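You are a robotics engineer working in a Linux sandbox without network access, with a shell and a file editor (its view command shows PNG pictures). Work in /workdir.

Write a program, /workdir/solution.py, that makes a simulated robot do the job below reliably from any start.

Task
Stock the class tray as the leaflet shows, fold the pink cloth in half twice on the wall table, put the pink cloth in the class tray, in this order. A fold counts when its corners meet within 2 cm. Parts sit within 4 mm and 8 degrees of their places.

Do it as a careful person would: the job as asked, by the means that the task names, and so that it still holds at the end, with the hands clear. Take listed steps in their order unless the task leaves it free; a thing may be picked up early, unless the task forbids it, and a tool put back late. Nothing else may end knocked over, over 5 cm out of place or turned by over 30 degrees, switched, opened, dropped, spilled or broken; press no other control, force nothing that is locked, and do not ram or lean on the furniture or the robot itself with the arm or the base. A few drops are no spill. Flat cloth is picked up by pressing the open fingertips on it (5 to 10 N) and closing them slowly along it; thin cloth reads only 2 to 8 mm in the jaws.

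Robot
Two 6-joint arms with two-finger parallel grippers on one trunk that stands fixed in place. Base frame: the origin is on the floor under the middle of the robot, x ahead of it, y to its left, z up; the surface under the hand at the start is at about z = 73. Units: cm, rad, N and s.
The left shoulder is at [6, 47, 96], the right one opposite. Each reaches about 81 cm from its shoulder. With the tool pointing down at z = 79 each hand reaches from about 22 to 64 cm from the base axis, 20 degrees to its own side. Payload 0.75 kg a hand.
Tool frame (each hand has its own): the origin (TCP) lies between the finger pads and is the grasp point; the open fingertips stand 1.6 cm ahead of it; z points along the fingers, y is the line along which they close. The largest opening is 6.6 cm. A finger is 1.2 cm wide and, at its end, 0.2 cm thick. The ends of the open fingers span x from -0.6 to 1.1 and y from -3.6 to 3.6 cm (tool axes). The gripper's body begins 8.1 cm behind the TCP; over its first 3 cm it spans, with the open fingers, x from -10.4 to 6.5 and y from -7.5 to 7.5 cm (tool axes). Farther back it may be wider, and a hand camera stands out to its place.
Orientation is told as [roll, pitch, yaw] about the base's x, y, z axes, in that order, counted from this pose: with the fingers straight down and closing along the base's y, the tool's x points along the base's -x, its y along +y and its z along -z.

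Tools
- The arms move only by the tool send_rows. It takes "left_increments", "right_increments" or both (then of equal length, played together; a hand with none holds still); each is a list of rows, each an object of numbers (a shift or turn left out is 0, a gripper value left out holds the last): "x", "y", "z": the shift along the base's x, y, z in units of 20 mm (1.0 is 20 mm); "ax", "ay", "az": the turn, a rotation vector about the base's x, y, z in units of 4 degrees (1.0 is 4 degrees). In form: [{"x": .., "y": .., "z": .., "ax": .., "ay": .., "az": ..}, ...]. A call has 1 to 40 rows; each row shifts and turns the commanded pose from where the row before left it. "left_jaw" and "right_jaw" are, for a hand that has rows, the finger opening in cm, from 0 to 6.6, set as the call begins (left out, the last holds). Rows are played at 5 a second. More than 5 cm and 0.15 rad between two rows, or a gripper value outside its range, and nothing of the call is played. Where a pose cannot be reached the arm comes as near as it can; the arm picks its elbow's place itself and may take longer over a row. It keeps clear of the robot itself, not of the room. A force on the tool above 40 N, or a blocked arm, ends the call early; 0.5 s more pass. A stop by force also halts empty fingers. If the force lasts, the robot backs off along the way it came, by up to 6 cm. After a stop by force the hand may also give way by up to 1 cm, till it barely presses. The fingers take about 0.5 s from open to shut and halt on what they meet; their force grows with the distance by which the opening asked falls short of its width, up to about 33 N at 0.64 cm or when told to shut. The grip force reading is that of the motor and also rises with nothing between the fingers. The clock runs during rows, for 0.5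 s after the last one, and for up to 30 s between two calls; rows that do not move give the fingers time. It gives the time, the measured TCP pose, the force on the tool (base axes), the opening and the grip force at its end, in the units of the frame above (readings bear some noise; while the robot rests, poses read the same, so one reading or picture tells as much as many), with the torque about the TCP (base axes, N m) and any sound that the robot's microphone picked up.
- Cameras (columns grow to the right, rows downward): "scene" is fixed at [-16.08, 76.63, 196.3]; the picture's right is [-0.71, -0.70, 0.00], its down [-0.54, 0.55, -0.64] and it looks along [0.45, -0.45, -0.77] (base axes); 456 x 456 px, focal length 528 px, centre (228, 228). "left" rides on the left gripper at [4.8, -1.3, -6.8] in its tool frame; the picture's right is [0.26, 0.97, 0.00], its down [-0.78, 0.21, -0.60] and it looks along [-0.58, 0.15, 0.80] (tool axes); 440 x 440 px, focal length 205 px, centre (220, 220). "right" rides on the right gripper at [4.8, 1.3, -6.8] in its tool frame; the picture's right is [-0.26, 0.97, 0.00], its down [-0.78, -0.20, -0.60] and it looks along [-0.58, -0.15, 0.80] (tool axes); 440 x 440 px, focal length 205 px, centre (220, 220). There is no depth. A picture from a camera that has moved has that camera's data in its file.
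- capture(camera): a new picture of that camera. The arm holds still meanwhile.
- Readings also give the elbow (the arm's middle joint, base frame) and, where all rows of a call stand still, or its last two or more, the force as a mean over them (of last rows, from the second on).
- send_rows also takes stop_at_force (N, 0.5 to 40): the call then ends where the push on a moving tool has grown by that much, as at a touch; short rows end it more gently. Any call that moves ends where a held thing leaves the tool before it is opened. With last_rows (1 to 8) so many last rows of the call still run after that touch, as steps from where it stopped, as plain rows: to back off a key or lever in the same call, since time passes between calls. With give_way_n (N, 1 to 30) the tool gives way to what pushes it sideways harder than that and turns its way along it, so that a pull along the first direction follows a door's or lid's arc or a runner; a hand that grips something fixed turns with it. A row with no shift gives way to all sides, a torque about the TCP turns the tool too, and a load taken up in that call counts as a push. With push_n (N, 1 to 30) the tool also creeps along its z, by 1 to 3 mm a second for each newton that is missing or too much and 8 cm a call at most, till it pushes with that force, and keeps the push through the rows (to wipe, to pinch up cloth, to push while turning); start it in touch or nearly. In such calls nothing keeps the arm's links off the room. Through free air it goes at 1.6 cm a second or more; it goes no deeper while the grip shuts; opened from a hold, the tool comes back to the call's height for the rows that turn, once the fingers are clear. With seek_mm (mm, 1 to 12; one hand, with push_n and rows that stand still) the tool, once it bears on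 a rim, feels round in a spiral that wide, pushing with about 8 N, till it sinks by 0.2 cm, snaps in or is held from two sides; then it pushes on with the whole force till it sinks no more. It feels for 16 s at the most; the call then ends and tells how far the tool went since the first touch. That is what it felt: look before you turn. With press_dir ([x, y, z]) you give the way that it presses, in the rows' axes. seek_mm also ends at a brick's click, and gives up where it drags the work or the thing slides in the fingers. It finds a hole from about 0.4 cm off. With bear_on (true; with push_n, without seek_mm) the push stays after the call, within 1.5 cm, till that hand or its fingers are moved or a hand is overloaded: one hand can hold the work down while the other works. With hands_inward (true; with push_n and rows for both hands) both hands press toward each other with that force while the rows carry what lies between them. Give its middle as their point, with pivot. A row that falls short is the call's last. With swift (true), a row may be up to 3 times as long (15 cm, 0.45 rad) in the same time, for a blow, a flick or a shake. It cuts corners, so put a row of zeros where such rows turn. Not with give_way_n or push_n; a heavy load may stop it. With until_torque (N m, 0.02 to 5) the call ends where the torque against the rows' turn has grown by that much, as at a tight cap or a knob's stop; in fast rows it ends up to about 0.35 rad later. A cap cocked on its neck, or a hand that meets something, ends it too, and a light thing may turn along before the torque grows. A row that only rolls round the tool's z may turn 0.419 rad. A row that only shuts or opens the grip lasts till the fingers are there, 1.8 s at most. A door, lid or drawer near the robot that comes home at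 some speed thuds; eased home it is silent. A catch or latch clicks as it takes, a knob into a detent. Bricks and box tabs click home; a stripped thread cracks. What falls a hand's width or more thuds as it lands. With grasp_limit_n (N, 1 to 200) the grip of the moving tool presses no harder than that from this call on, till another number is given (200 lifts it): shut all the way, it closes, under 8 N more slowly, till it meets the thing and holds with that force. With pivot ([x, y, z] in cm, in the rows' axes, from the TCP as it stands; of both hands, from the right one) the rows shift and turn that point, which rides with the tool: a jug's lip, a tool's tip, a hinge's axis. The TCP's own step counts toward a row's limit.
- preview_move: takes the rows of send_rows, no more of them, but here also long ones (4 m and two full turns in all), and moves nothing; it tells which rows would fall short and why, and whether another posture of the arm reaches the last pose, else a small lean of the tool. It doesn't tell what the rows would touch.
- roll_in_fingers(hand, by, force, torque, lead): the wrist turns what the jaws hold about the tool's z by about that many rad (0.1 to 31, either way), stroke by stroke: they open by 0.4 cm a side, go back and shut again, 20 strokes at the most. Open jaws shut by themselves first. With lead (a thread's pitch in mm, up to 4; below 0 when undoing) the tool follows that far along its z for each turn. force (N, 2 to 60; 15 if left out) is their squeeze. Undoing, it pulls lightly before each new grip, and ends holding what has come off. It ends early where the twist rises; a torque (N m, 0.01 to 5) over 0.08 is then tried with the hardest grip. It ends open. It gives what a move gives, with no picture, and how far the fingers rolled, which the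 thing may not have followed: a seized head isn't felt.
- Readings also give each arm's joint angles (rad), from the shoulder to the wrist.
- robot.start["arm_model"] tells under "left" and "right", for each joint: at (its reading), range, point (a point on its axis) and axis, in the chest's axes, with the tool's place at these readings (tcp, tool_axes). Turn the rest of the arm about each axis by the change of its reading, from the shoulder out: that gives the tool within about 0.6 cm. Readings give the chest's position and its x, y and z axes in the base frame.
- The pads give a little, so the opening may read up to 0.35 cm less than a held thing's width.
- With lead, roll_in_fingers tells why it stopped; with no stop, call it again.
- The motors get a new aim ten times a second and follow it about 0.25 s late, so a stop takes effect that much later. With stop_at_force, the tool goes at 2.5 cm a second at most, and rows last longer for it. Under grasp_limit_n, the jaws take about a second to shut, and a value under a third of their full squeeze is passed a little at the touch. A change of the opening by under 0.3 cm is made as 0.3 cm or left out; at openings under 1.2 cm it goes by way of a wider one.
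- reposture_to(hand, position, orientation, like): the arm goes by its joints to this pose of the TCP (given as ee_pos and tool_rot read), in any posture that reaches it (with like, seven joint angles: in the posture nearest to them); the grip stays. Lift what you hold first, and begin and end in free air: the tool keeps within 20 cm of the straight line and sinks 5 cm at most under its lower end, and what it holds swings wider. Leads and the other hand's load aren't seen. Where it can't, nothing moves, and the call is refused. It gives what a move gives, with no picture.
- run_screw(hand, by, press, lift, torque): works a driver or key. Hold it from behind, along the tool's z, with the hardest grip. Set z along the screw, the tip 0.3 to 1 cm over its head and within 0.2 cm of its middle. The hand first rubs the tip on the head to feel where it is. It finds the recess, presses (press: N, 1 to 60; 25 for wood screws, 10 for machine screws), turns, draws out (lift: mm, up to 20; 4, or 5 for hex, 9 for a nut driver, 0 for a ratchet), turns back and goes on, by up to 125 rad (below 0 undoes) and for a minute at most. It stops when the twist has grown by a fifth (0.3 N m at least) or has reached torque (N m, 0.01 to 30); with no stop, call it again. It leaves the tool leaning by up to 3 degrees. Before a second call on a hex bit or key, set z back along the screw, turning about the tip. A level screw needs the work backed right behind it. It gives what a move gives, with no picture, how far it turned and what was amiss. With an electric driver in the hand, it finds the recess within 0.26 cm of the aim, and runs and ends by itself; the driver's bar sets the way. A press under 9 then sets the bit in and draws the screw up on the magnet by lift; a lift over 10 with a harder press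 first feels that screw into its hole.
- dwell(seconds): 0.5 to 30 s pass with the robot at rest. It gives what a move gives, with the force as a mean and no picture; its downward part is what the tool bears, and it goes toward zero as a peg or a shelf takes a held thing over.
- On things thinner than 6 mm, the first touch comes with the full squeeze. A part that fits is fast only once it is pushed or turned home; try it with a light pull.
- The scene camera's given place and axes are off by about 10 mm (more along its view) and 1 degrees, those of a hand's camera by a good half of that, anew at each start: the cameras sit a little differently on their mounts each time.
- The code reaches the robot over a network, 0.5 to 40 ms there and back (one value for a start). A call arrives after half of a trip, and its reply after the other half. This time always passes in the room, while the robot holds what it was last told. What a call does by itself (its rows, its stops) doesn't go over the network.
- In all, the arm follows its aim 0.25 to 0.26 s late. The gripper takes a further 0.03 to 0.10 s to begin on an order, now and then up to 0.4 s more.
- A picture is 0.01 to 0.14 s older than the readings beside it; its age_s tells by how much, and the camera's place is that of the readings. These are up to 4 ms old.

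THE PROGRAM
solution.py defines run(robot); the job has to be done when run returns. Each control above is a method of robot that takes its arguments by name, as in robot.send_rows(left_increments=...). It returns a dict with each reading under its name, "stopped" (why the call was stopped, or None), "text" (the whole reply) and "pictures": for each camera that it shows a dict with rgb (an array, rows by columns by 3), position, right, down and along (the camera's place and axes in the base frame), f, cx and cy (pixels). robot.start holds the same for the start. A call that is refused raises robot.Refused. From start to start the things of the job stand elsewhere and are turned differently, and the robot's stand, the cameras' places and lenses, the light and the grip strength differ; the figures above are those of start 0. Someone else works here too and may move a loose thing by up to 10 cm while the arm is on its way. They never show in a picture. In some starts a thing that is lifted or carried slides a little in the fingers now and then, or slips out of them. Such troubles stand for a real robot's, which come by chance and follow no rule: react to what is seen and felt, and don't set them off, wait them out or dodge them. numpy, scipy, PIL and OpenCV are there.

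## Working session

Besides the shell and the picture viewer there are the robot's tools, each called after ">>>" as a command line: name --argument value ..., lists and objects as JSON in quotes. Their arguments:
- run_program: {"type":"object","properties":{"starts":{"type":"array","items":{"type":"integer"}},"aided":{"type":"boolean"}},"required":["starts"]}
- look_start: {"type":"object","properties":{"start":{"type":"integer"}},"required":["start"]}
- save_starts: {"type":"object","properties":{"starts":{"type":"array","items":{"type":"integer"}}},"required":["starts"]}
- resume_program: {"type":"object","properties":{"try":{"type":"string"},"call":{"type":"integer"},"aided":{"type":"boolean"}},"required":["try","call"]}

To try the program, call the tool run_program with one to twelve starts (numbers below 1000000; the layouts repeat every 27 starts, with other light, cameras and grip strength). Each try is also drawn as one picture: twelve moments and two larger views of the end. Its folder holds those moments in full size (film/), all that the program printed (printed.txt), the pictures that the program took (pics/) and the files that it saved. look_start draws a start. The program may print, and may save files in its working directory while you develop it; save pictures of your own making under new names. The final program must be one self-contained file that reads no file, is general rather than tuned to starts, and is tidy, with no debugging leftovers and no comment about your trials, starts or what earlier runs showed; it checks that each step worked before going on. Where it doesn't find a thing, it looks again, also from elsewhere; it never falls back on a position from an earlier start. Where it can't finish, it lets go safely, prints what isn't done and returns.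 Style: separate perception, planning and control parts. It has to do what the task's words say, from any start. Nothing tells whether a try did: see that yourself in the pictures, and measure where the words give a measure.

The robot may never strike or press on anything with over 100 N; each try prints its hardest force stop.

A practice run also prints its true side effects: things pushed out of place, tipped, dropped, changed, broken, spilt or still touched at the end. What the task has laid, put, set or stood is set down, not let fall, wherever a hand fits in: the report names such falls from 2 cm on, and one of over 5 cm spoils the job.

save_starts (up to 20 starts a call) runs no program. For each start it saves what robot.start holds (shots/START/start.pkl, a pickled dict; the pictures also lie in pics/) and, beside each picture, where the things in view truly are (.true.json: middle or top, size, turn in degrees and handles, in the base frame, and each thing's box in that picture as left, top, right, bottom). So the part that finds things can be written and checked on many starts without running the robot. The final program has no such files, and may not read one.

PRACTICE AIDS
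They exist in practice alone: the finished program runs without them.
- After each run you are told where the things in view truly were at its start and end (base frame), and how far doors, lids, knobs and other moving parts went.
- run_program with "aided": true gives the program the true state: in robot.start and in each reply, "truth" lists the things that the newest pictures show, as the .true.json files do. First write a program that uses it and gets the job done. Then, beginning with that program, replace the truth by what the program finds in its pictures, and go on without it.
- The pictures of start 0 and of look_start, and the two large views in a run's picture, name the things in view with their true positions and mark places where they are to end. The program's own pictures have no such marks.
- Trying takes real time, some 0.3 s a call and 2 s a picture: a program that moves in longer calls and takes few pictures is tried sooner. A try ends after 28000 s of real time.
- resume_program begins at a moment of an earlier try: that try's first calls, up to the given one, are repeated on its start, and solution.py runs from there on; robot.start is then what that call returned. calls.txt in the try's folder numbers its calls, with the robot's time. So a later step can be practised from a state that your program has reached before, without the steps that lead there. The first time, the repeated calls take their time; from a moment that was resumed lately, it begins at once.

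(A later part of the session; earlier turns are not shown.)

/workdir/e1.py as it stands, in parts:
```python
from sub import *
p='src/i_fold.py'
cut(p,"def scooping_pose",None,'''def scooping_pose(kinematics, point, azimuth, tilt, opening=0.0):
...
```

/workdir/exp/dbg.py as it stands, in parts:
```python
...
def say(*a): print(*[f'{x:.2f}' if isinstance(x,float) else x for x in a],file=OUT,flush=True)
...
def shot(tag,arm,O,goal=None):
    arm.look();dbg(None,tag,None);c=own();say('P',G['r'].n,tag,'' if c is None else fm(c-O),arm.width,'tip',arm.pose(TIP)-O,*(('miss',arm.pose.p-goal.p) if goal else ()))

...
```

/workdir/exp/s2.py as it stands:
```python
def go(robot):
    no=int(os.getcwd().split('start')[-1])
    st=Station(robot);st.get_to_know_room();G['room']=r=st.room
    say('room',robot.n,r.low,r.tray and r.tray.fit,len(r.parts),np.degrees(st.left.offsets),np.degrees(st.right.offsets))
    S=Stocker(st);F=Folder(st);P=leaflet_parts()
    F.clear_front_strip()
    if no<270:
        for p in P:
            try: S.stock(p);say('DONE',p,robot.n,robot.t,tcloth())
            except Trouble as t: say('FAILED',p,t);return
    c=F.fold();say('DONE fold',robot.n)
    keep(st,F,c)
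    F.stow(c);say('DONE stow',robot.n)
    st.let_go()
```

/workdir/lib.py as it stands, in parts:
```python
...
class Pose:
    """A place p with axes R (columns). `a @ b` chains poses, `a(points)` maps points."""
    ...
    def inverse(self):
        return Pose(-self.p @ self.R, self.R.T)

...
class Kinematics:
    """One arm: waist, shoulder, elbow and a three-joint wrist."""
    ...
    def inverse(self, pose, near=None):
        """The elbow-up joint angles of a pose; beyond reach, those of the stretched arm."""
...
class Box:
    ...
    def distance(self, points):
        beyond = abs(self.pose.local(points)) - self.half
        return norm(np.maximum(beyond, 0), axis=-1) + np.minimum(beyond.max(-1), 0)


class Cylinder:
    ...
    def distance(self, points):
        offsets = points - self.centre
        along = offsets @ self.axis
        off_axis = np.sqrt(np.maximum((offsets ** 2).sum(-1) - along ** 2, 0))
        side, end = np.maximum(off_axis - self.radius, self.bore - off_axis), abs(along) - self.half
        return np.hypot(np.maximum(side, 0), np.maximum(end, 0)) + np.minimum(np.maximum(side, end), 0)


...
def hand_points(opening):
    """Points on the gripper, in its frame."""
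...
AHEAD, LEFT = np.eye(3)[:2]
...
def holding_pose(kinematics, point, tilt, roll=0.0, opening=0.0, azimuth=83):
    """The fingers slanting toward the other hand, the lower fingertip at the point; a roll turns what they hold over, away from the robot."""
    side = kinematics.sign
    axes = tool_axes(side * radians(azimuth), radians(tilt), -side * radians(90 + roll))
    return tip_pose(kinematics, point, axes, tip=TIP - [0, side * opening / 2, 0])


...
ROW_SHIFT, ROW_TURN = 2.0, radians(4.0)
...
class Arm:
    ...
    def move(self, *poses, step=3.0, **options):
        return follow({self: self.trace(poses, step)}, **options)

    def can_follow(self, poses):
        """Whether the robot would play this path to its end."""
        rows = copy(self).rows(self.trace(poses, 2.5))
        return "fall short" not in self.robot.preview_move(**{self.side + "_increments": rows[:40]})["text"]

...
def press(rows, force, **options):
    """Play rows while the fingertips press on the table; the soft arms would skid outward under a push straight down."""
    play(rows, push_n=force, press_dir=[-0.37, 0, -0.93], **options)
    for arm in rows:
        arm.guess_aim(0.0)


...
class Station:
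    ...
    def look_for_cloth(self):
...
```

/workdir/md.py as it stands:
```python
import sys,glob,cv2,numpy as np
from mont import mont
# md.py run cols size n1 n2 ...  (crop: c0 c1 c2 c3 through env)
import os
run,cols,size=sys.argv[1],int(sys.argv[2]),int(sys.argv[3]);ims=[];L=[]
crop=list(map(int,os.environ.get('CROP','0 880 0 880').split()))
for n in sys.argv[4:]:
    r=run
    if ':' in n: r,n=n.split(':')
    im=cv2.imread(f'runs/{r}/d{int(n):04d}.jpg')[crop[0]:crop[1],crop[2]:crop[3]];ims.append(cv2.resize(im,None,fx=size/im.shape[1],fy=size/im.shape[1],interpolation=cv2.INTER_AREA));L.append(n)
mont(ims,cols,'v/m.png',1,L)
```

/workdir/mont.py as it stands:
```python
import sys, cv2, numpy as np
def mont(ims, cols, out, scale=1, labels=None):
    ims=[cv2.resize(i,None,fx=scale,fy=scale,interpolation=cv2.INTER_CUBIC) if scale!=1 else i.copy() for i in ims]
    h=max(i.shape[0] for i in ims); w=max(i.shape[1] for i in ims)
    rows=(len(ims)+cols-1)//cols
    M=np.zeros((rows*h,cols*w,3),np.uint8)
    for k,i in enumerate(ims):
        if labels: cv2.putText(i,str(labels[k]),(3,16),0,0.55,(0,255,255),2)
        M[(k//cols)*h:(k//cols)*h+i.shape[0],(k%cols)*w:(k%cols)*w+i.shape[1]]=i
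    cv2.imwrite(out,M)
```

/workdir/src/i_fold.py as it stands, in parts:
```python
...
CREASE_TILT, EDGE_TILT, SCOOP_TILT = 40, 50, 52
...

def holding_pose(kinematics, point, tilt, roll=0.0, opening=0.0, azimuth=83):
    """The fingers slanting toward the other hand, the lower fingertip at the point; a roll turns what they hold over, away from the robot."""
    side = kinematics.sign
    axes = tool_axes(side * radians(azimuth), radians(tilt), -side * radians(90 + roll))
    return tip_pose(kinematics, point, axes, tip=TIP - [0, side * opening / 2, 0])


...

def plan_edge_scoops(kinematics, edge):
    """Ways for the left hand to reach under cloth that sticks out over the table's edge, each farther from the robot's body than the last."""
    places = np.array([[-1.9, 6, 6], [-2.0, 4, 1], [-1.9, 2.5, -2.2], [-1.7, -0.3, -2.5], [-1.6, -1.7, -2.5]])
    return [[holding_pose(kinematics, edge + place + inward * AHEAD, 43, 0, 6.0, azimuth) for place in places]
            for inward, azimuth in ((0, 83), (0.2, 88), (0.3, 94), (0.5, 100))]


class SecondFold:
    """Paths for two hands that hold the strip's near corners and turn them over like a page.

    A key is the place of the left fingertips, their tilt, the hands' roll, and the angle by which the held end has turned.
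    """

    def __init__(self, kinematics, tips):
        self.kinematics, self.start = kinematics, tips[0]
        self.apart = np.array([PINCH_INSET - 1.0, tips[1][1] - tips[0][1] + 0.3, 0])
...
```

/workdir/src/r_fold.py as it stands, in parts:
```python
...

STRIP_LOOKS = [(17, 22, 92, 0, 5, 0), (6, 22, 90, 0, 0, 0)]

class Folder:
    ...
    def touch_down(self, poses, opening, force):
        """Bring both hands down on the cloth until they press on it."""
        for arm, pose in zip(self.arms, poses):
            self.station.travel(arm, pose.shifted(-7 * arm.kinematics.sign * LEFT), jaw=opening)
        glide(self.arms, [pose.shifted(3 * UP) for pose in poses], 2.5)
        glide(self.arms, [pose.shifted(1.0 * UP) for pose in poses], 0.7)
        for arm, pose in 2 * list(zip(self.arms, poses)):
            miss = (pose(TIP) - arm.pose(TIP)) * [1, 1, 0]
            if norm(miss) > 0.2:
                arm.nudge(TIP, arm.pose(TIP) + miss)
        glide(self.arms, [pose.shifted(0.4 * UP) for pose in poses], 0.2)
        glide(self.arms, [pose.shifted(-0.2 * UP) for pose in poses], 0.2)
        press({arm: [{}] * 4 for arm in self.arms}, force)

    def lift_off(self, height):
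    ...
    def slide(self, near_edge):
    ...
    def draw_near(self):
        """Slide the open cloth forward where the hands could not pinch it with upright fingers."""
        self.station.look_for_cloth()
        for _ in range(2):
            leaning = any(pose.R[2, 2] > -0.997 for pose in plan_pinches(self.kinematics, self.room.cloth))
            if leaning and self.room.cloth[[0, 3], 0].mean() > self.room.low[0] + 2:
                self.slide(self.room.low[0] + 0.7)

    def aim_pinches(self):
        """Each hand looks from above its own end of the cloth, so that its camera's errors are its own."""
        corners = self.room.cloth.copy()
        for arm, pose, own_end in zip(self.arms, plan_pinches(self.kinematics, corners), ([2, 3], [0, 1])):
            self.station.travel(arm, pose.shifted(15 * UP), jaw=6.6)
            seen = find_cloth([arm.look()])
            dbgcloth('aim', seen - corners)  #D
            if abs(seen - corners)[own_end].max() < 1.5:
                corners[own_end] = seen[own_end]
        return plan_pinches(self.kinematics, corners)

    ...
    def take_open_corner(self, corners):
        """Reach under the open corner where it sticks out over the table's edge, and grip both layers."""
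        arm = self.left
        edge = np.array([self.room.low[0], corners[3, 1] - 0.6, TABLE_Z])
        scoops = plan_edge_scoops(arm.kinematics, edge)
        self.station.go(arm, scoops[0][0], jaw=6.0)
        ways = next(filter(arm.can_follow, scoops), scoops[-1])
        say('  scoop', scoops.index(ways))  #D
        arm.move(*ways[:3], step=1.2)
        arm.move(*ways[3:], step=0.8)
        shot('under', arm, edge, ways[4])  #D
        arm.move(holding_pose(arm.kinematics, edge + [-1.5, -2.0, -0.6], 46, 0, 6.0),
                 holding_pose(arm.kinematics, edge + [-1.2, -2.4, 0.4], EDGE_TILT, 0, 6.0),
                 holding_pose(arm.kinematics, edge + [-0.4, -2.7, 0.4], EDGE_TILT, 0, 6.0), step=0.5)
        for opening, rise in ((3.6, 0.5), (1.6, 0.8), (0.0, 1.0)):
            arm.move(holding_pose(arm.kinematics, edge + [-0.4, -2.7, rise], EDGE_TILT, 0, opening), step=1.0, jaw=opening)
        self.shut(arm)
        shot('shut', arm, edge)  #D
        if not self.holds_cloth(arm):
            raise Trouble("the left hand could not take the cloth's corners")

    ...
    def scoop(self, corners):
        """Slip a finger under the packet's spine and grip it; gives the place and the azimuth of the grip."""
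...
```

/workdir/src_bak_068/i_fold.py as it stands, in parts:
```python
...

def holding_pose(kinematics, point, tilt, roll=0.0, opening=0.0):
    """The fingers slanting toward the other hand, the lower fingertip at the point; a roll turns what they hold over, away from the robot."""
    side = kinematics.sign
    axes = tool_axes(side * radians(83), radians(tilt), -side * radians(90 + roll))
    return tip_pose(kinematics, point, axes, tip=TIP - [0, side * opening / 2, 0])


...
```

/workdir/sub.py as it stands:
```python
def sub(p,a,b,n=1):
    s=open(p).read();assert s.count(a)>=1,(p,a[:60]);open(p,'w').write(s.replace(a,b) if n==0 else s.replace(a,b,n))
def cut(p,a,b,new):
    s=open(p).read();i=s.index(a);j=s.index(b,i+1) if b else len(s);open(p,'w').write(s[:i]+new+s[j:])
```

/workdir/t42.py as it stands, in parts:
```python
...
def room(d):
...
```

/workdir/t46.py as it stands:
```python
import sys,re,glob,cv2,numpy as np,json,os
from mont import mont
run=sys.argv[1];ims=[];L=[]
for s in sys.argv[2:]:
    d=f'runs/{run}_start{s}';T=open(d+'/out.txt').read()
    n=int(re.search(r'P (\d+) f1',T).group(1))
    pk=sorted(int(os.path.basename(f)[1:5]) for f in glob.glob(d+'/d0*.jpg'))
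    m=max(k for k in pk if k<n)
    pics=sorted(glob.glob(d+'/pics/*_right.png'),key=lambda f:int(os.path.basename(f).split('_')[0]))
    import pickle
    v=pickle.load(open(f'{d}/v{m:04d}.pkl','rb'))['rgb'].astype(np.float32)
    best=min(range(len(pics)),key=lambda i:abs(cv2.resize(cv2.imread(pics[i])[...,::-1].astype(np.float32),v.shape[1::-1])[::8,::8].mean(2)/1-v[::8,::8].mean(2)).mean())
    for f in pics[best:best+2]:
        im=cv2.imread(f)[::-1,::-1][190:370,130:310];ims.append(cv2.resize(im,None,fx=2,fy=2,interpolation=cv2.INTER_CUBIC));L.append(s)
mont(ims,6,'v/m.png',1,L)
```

```bash
cd /workdir && for s in 277 280 281 293 306 270; do echo "== $s"; grep -E "^P.*(pinch|tent|f1)|grab|tilt|TROUBLE|aim |slid" runs/077_start$s/out.txt | cut -c1-150 | awk '/tilt/{l=$0;next} {if(l)print l;l="";print}'; done; grep -B3 -A3 STOP runs/077_start295/out.txt | cut -c1-200;  python t46.py 077 277 280 281 293 306 270
```

```text
== 277
  slid [(array([6.18, 0.13, 0.13]), 9.5), (array([5.5 , 0.32, 0.48]), 8.9)]
  90 aim [  nan   nan   nan   nan -0.15 -0.14  0.23  0.26] T 34.6 28.3 73.1 | 34.0 -5.7 73.1 | 61.7 -4.9 73.1 | 61.1 26.6 73.1 spread 42.9
  92 aim [0.07 0.56 0.48 0.34 1.05 1.3  0.1  1.23] T 34.6 28.3 73.1 | 34.0 -5.7 73.1 | 61.7 -4.9 73.1 | 61.1 26.6 73.1 spread 42.9
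  tilt [-0.08, -0.09]
  grab [(array([ 0.64, -0.3 , -0.03]), 0.2, 0), (array([-0.12,  0.26,  0.18]), 0.16, 5)]
P pinch 3.20 [ 1.7 -0.1  1.4 -3.4]
P tent [0.2, 0.16] [-1.05 -2.08]
P 109 f1 -1.4 17.2 -12.6 | -3.1 -16.4 -12.4 | -0.4 -17.2 -10.7 | -0.9 16.0 -12.4 spread 34.5 0.20 tip [ 0.15 15.64 -0.  ]
P 111 f1 17.0 0.3 -11.4 | -16.7 2.7 -12.5 | -17.9 -0.1 -11.4 | 15.5 0.2 -11.9 spread 34.9 0.20 tip [15.59  0.14  0.12]
P 113 f1 17.8 10.3 -0.9 | -16.1 12.8 -1.0 | -17.3 10.6 -1.4 | 16.2 10.6 -0.9 spread 35.1 0.20 tip [15.7   0.03  0.54]
== 280
  slid [(array([ 0.43, -0.16,  0.49]), 9.0), (array([ 3.77, -0.41,  0.06]), 9.6)]
  90 aim [  nan   nan   nan   nan  0.27 -0.03 -0.08 -0.14] T 38.2 9.8 73.1 | 38.9 -24.2 73.1 | 66.5 -23.1 73.1 | 66.0 9.7 73.1 spread 43.4
  93 aim [-0.01  0.1  -0.15  0.31 -0.18 -0.02  0.33  0.4 ] T 38.2 9.8 73.1 | 38.9 -24.2 73.1 | 66.5 -23.1 73.1 | 66.0 9.7 73.1 spread 43.4
  tilt [-0.1, -0.21]
  grab [(array([ 0.38, -0.38,  0.2 ]), 0.22, 3), (array([ 0.12,  0.31, -0.12]), 0.22, 0)]
P pinch 3.20 [ 1.9 -1.2  1.6 -1.8]
P tent [0.22, 0.22] [ 0.22 -0.17]
P 111 f1 -0.5 16.3 -13.1 | 0.1 -17.5 -12.1 | 0.5 -17.0 -12.1 | 0.9 15.8 -12.9 spread 33.8 0.22 tip [-0.58 15.73 -0.24]
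P 113 f1 16.6 -0.2 -12.3 | -17.3 0.9 -10.8 | -17.1 -1.0 -11.1 | 15.7 -2.1 -12.8 spread 34.0 0.22 tip [15.47  0.23 -0.75]
P 115 f1 16.2 10.5 0.4 | -15.6 11.9 -1.0 | -15.6 11.2 -1.1 | 16.5 9.4 -0.9 spread 32.2 0.22 tip [15.64 -0.25  0.12]
== 281
  slid [(array([5.26, 0.01, 0.21]), 9.8), (array([ 1.58, -0.15,  0.23]), 8.0)]
  91 aim [  nan   nan   nan   nan -0.09  0.19  0.12  0.18] T 34.8 27.3 73.1 | 33.1 -6.7 73.1 | 60.8 -7.0 73.1 | 62.2 24.9 73.1 spread 43.0
  93 aim [-0.05 -0.   -0.11  0.03 -0.23 -0.19 -0.22 -0.22] T 34.8 27.3 73.1 | 33.1 -6.7 73.1 | 60.8 -7.0 73.1 | 62.2 24.9 73.1 spread 43.0
  tilt [-0.19, -0.13]
  grab [(array([ 0.03, -0.18,  0.01]), 1.4, 0), (array([ 0.36,  0.44, -0.05]), 0.22, 0)]
P pinch 3.20 [ 0.9 -0.7  1.8 -1.7]
P tent [1.4, 0.22] [ 0.86 -0.08]
TROUBLE pinch
  128 aim [  nan   nan   nan   nan -0.36 -0.95  0.    0.73] T 34.8 26.1 73.1 | 34.6 -7.6 73.1 | 56.2 -9.3 73.1 | 62.2 23.3 73.1 spread 41.4
  130 aim [-0.11  0.01 -0.19  0.   -0.11 -0.1  -0.21 -0.22] T 34.8 26.1 73.1 | 34.6 -7.6 73.1 | 56.2 -9.3 73.1 | 62.2 23.3 73.1 spread 41.4
  tilt [-0.16, -0.19]
  grab [(array([ 0.09, -0.34,  0.  ]), 0.22, 0), (array([0.29, 0.47, 0.06]), 0.28, 0)]
P pinch 3.20 [ 1.7 -1.4  1.5 -0.9]
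P tent [0.2, 0.22] [1.25 3.6 ]
P 148 f1 2.0 15.7 -12.3 | -2.4 -17.8 -9.6 | -1.7 -15.0 -14.9 | 3.5 17.2 -12.3 spread 35.6 0.20 tip [ 1.5  16.04 -0.02]
P 150 f1 16.9 0.3 -11.5 | -16.9 0.9 -8.8 | -14.6 -1.2 -14.6 | 18.5 -0.1 -12.1 spread 35.6 0.20 tip [16.05  0.15 -0.05]
P 152 f1 17.5 9.8 -1.4 | -16.4 9.5 -1.5 | -13.7 14.5 -1.5 | 19.2 10.1 -1.4 spread 35.6 0.22 tip [16.05 -0.19  0.  ]
== 293
  slid [(array([ 1.5 ,  0.56, -0.03]), 10.3), (array([ 2.26, -0.03,  0.9 ]), 10.2)]
  slid [(array([-5.25, -0.18, -0.16]), 7.5), (array([-5.47, -0.42,  0.46]), 7.8)]
  114 aim [  nan   nan   nan   nan  0.08 -0.85  0.05  0.12] T 33.4 27.4 73.1 | 33.5 -6.0 73.1 | 61.2 -5.6 73.1 | 61.0 27.2 73.1 spread 43.1
  116 aim [-0.39  0.17  0.22  0.07  0.5   0.66  1.1   0.92] T 33.4 27.4 73.1 | 33.5 -6.0 73.1 | 61.2 -5.6 73.1 | 61.0 27.2 73.1 spread 43.1
  tilt [-0.0, -0.19]
  grab [(array([ 0.45, -0.19, -0.2 ]), 0.21, 0), (array([0.15, 0.47, 0.5 ]), 0.21, 1)]
P pinch 3.20 [ 1.9 -3.3  2.  -1.4]
P tent [0.21, 0.21] [-2.13 -0.1 ]
P 138 f1 -0.7 17.8 -11.3 | -0.8 -15.7 -13.4 | -0.2 -15.2 -13.0 | 2.5 17.0 -10.0 spread 33.6 0.21 tip [ 0.26 15.96  0.36]
P 140 f1 17.4 -0.0 -11.7 | -16.3 1.7 -12.1 | -16.3 -0.2 -12.8 | 16.5 -0.5 -12.0 spread 33.7 0.21 tip [15.76  0.08 -0.27]
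P 142 f1 18.3 9.2 -2.0 | -15.0 12.5 -1.9 | -15.2 11.7 -2.0 | 17.4 9.6 -2.0 spread 33.6 0.21 tip [15.79 -0.02  0.6 ]
== 306
  slid [(array([6.08, 0.26, 0.34]), 9.5), (array([ 6.16, -0.16, -0.07]), 9.9)]
  92 aim [  nan   nan   nan   nan  0.24  0.03 -0.15  0.02] T 38.9 18.4 73.1 | 38.6 -15.6 73.1 | 66.2 -15.3 73.1 | 66.7 17.6 73.1 spread 43.5
  95 aim [-0.06  0.21 -0.17  0.16 -0.25 -0.33  0.18  0.37] T 38.9 18.4 73.1 | 38.6 -15.6 73.1 | 66.2 -15.3 73.1 | 66.7 17.6 73.1 spread 43.5
  tilt [0.01, -0.0]
  grab [(array([ 0.22, -0.27,  0.13]), 0.18, 0), (array([ 0.38,  0.29, -0.18]), 0.21, 0)]
P pinch 3.20 [ 1.8 -1.3  1.7 -1.4]
P tent [0.18, 0.21] [0.93 1.06]
P 117 f1 0.6 17.6 -13.0 | 0.2 -16.4 -12.3 | 0.6 -16.1 -12.1 | 0.8 17.1 -12.9 spread 34.0 0.18 tip [ 0.2  16.   -0.22]
P 119 f1 17.6 1.5 -11.7 | -16.3 1.5 -11.7 | -16.3 -0.0 -12.3 | 16.9 1.0 -12.2 spread 33.9 0.18 tip [15.8   0.29 -0.06]
P 121 f1 18.6 10.1 -1.5 | -14.9 12.7 -1.4 | -14.9 11.8 -1.5 | 17.7 10.3 -1.5 spread 33.6 0.18 tip [15.85 -0.28  0.11]
== 270
  slid [(array([3.4 , 0.11, 0.19]), 10.6), (array([4.08, 0.31, 0.55]), 9.4)]
  91 aim [  nan   nan   nan   nan -0.16  0.07  0.1   0.01] T 38.9 19.8 73.1 | 39.0 -14.2 73.1 | 66.5 -13.4 73.1 | 66.4 18.8 73.1 spread 43.2
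  94 aim [-0.03  0.08  0.01  0.12  0.04  0.09 -0.4   0.01] T 38.9 19.8 73.1 | 39.0 -14.2 73.1 | 66.5 -13.4 73.1 | 66.4 18.8 73.1 spread 43.2
  tilt [-0.11, -0.11]
  grab [(array([ 0.17, -0.36,  0.01]), 0.21, 0), (array([0.59, 0.46, 0.2 ]), 0.24, 0)]
P pinch 3.20 [ 1.6 -1.3  2.2 -1. ]
P tent [0.21, 0.24] [0.62 0.49]
P 112 f1 -0.2 16.5 -13.0 | 0.3 -17.3 -12.6 | 0.8 -16.9 -12.5 | 0.1 16.2 -12.9 spread 33.8 0.21 tip [-0.32 15.69 -0.25]
P 114 f1 17.4 0.2 -11.7 | -16.6 0.8 -11.7 | -16.5 -0.6 -12.1 | 16.6 0.0 -12.2 spread 34.0 0.21 tip [15.8   0.13 -0.09]
P 116 f1 18.1 9.6 -1.5 | -15.8 12.5 -1.5 | -15.8 11.9 -1.7 | 17.3 9.9 -1.5 spread 34.0 0.21 tip [15.79 -0.16  0.13]
  128 strip [22.94  3.93 57.26 -1.24 58.37 13.41 24.68 16.8 ] T 58.3 13.4 73.1 | 24.6 16.9 72.4 | 25.2 16.6 72.3 | 58.1 13.0 73.1 spread 33.9
  missing 0.08
  scoop 1
STOP 133 stopped in row 3 (left hand): the force on the tool passed its limit at 40 N (the readings are from after the stop); the commanded pose is now the measured one
P 134 under 31.2 -2.8 0.1 | -2.4 0.7 -0.7 | -1.9 0.4 -0.8 | 31.0 -3.2 0.1 spread 33.8 5.97 tip [-2.42 -0.5  -0.48] miss [-1.07  3.39 -0.03]
P 140 shut 31.2 -2.7 0.1 | -1.5 -0.2 3.2 | -1.1 -0.8 2.5 | 30.9 -3.2 0.1 spread 32.9 0.18 tip [-0.15 -2.66  0.93]
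  LOST AIM right [-0.22 -2.    0.64  5.99 -0.13 -5.79] [1.11 0.48 1.75 0.71 0.3  1.56]
```

View /workdir/v/m.png

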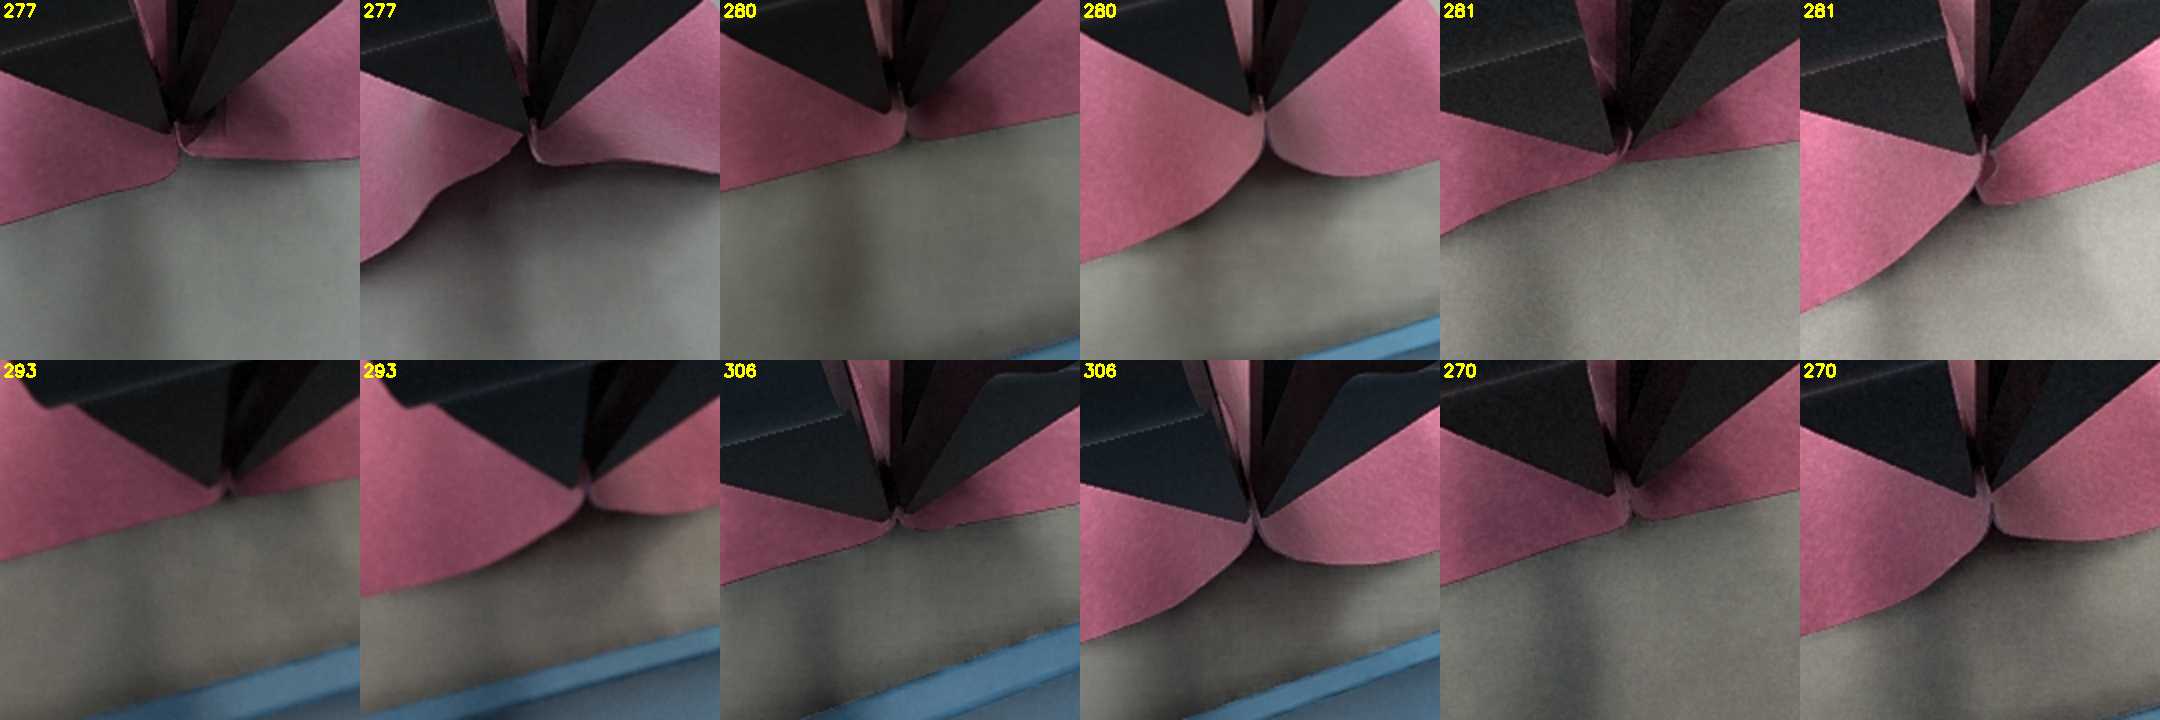

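```bash
cd /workdir && python md.py 077_start277 4 470 90 92 077_start280:90 077_start280:93 077_start293:114 077_start293:116 077_start281:91 077_start281:128 076_start20:579 076_start20:582 077_start270:91 077_start270:94
```

```text
(no output)
```

View /workdir/v/m.png

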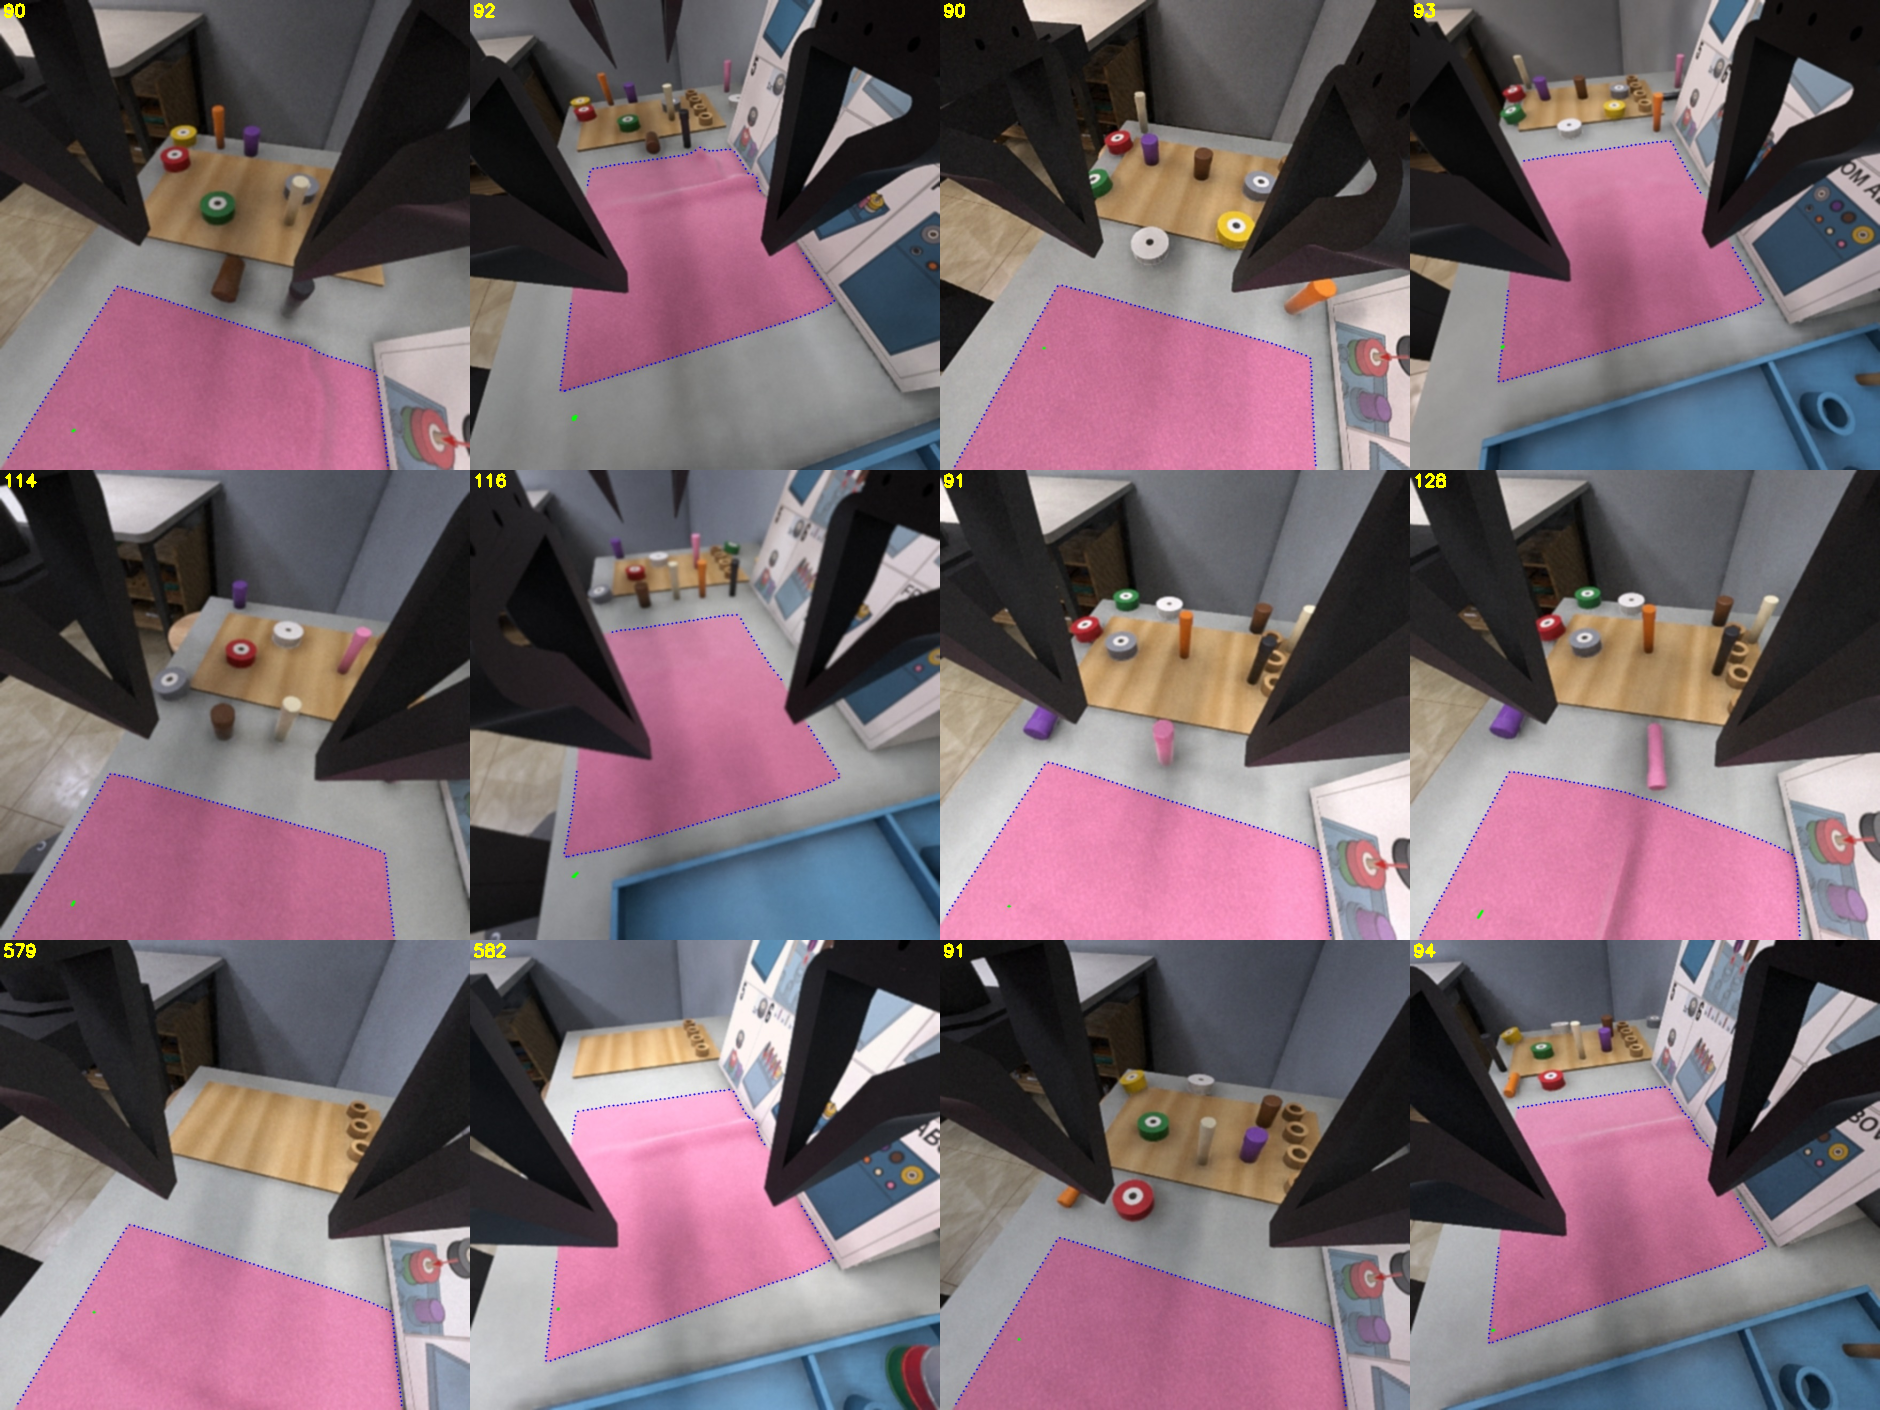

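```bash
cd /workdir && for r in 073 072 071; do for d in $(ls -d runs/${r}_start* | head -3); do grep -q "push" $d/out.txt && { echo $d; grep -E "^    [0-9]+ lr|^    [0-9]+ [lr] " $d/out.txt | tail -12 | cut -c1-110; }; done; done 2>/dev/null | head -60
```

```text
runs/073_start272
    50 lr      [-0.14  0.05  2.89] 4 True [ 0.05 -0.03  2.81] 2 True
    51 lr      [ 0.07 -0.16  1.14] 3 True [-0.07  0.03  1.07] 4 True
    52 lr      [-0.08 -0.06  0.43] 4 True [0.1  0.29 0.75] 4 True
    53 lr      [ 0.18 -0.18  0.24] 7 True [0.15 0.35 0.16] 2 True
    54 lr push [ 0.48 -0.35  0.24] 14 True [0.29 0.49 0.12] 13 True
    55 lr push [ 0.51 -0.38  0.22] 12 False [0.39 0.57 0.1 ] 12 False
    56 lr push [ 0.55 -0.39  0.2 ] 13 False [0.44 0.62 0.11] 13 False
    57 lr push [ 0.58 -0.4   0.2 ] 14 False [0.44 0.62 0.1 ] 12 False
    58 lr push [ 0.59 -0.4   0.2 ] 13 False [0.45 0.64 0.09] 13 False
    59 lr push [ 0.6 -0.4  0.2] 14 False [0.5  0.67 0.09] 14 False
    61 lr push [ 0.76 -0.49  0.2 ] 14 False [0.51 0.75 0.08] 14 False
    62 lr      [ 0.84 -0.57  0.21] 11 False [0.51 0.75 0.09] 14 False
runs/073_start275
    50 r      [ 0.08 -0.15  0.98] 3 True [ 0.   -0.09  1.29] -1 True
    51 lr      [0.11 0.01 0.5 ] 4 True [0.18 0.11 0.62] 3 True
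    52 lr      [ 0.18 -0.03 -0.  ] 4 True [0.13 0.03 0.17] 5 True
    53 lr push [ 0.57 -0.21 -0.05] 14 True [0.38 0.26 0.15] 12 True
    54 lr push [ 0.71 -0.32 -0.04] 12 False [0.44 0.35 0.15] 13 False
    55 lr push [ 0.71 -0.33 -0.04] 11 False [0.44 0.36 0.15] 13 False
    56 lr push [ 0.72 -0.33 -0.05] 13 False [0.46 0.41 0.17] 12 False
    57 lr push [ 0.73 -0.33 -0.05] 13 False [0.55 0.48 0.16] 13 False
    58 lr push [ 0.74 -0.33 -0.05] 14 False [0.55 0.48 0.16] 15 False
    59 lr push [ 0.8  -0.34 -0.07] 16 False [0.55 0.48 0.16] 14 False
    61 lr push [ 0.92 -0.46 -0.07] 14 False [0.56 0.54 0.16] 14 False
    62 lr      [ 0.92 -0.46 -0.06] 13 False [0.56 0.54 0.16] 14 False
runs/073_start276
    48 r      [-0.1   6.97  8.53] 2 True [ 0.09 -6.97  8.51] -3 True
    49 lr      [-0.2   0.09  2.98] 3 True [-0.1  -0.02  3.04] 2 True
    50 lr      [-0.06 -0.08  1.  ] 5 True [0.09 0.17 1.17] 3 True
    51 lr      [0.11 0.05 0.38] 4 True [-0.1  -0.11  0.27] 4 True
    52 lr      [0.18 0.01 0.28] 11 True [0.18 0.11 0.21] 8 True
    53 lr push [ 0.29 -0.08  0.28] 13 True [0.43 0.31 0.21] 14 True
    54 lr push [ 0.29 -0.07  0.28] 14 False [0.53 0.45 0.16] 13 False
    55 lr push [ 0.28 -0.07  0.28] 12 False [0.53 0.45 0.16] 13 False
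    56 lr push [ 0.3  -0.08  0.27] 14 False [0.54 0.46 0.16] 14 False
    57 lr push [ 0.34 -0.07  0.28] 15 False [0.55 0.46 0.16] 12 False
    59 lr push [ 0.49 -0.27  0.28] 14 False [0.67 0.59 0.18] 14 False
    60 lr      [ 0.49 -0.26  0.28] 14 False [0.67 0.59 0.18] 14 False
```

```bash
cd /workdir && cat > t48.py <<'E'
from lib import *
np.set_printoptions(precision=1,suppress=True,linewidth=170)
K=Kinematics('left');xf=27.25
table=Box(Pose([0,0,0]),(xf,-50,70.5),(80,55,73));edge=np.array([xf,16.2,73])
places = np.array([[-1.9, 6, 6], [-2.0, 4, 1], [-1.9, 2.5, -2.2], [-1.7, -0.3, -2.5], [-1.6, -1.7, -2.5]])
for inward,az,roll in [(0,83,0),(0.2,88,0),(0,83,10),(0,83,20),(0,83,30),(0,80,20),(0,78,30)]:
    P=[holding_pose(K,edge+p+inward*AHEAD,43,roll,6.0,az) for p in places]
    H=[p(hand_points(6.0)) for p in P]
    low=[h[h[:,2]<83] for h in H]
    print(inward,az,roll,np.array([table.distance(h).min() for h in H]),np.array([l[:,0].min() for l in low]),K.inverse(P[-1]),H[-1][H[-1][:,0].argmin()])
E
python t48.py; grep -h "  scoop" runs/07[567]_start*/out.txt | sort | uniq -c
```

```text
0 83 0 [ 5.9  1.5  0.3  0.  -0. ] [22.2 18.1 18.2 18.4 18.5] [ 0.8  0.6  2.4  2.4  0.6 -1.4] [18.5 21.9 79.3]
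0.2 88 0 [ 5.9  1.3 -0.1 -0.4 -0.4] [23.1 19.  19.1 19.3 19.4] [ 0.8  0.6  2.3  2.2  0.6 -1.3] [19.4 22.5 79.3]
0 83 10 [5.8 1.5 0.5 0.2 0.2] [21.6 18.5 18.4 18.6 18.7] [ 0.8  0.6  2.4  2.3  0.6 -1.2] [18.7 21.2 80.1]
0 83 20 [5.8 1.5 0.5 0.2 0.1] [21.7 18.8 18.7 18.9 19. ] [ 0.8  0.6  2.3  2.3  0.6 -1. ] [19.  20.4 80.8]
0 83 30 [5.7 1.5 0.6 0.4 0.3] [21.4 19.5 19.3 19.5 19.6] [ 0.8  0.6  2.3  2.3  0.6 -0.8] [19.6 19.8 81.5]
0 80 20 [5.8 1.5 0.7 0.4 0.3] [21.4 18.6 18.4 18.6 18.7] [ 0.8  0.6  2.4  2.4  0.6 -1. ] [18.7 20.1 80.8]
0 78 30 [5.7 1.6 0.9 0.7 0.6] [20.9 18.9 18.8 19.  19.1] [ 0.8  0.6  2.4  2.5  0.6 -0.9] [18.7 29.4 89.2]
     28   scoop 0
      2   scoop 1
```

```bash
cd /workdir && python - <<'E'
from sub import *
p='src/i_fold.py'
cut(p,"def plan_edge_scoops","class SecondFold",'''def plan_edge_scoop(kinematics, edge, roll):
    """Two paths for the left hand: down beside cloth that sticks out over the table's edge, then under it and up.

    A roll takes the hand's camera farther from the robot's body.
    """
    down = [(-1.9, 6, 6, 43, 1), (-2.0, 4, 1, 43, 1), (-1.9, 2.5, -2.2, 43, 1)]
    under = [(-1.7, -0.3, -2.5, 43, 1), (-1.6, -1.7, -2.5, 43, 1), (-1.5, -2.0, -0.6, 46, 1), (-1.2, -2.4, 0.4, EDGE_TILT, 0.5),
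             (-0.4, -2.7, 0.4, EDGE_TILT, 0)]
    return [[holding_pose(kinematics, edge + place, tilt, share * roll, 6.0) for *place, tilt, share in keys] for keys in (down, under)]


''')
sub(p,"roll=0.0, opening=0.0, azimuth=83):","roll=0.0, opening=0.0):")
sub(p,"side * radians(azimuth), radians(tilt), -side","side * radians(83), radians(tilt), -side")
p='src/r_fold.py'
cut(p,"        scoops = plan_edge_scoops","        for opening, rise in ((3.6",'''        scoops = [plan_edge_scoop(arm.kinematics, edge, roll) for roll in (8, 20, 30, 40)]
        self.station.go(arm, scoops[0][0][0], jaw=6.0)
        down, under = next((scoop for scoop in scoops if arm.can_follow(scoop[0] + scoop[1])), scoops[-1])
        say('  scoop', scoops.index([down, under]))  #D
        arm.move(*down, step=1.2)
        arm.move(*under, step=0.6)
        shot('under', arm, edge, under[-1])  #D
''')
sub(p,'''        """Bring both hands down on the cloth until they press on it."""''','''        """Bring both hands down on the cloth until they press on it and hold it taut between them."""''')
sub(p,"        press({arm: [{}] * 4 for arm in self.arms}, force)\n","        press({arm: [{\"y\": -arm.kinematics.sign * STRETCH / 4 / ROW_SHIFT}] * 4 + [{}] for arm in self.arms}, force)\n")
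sub(p,"STRIP_LOOKS = ","STRETCH = 0.9\nSTRIP_LOOKS = ")
cut(p,'''        """Slide the open cloth forward where''',"    def aim_pinches",'''        """Slide the open cloth forward, off the leaflet's foot; that also smooths it."""
        self.station.look_for_cloth()
        for _ in range(2):
            if self.room.cloth[[0, 3], 0].mean() > self.room.low[0] + 2.5:
                self.slide(self.room.low[0] + 0.7)

''')
E
grep -n "sign" src/a_head.py | head -5; python build.py exp/dbg.py exp/s2.py
```

```text
18:from scipy.optimize import least_squares, linear_sum_assignment
118:        self.sign = 1 if side == "right" else -1
119:        self.shoulder = np.array([6.0, -47.0 * self.sign, 96.0])
123:        upper = rot_z(self.sign * q[0]) @ rot_y(q[1])
125:        hand = lower @ rot_z(self.sign * q[3]) @ rot_y(q[4]) @ rot_z(self.sign * q[5])
```

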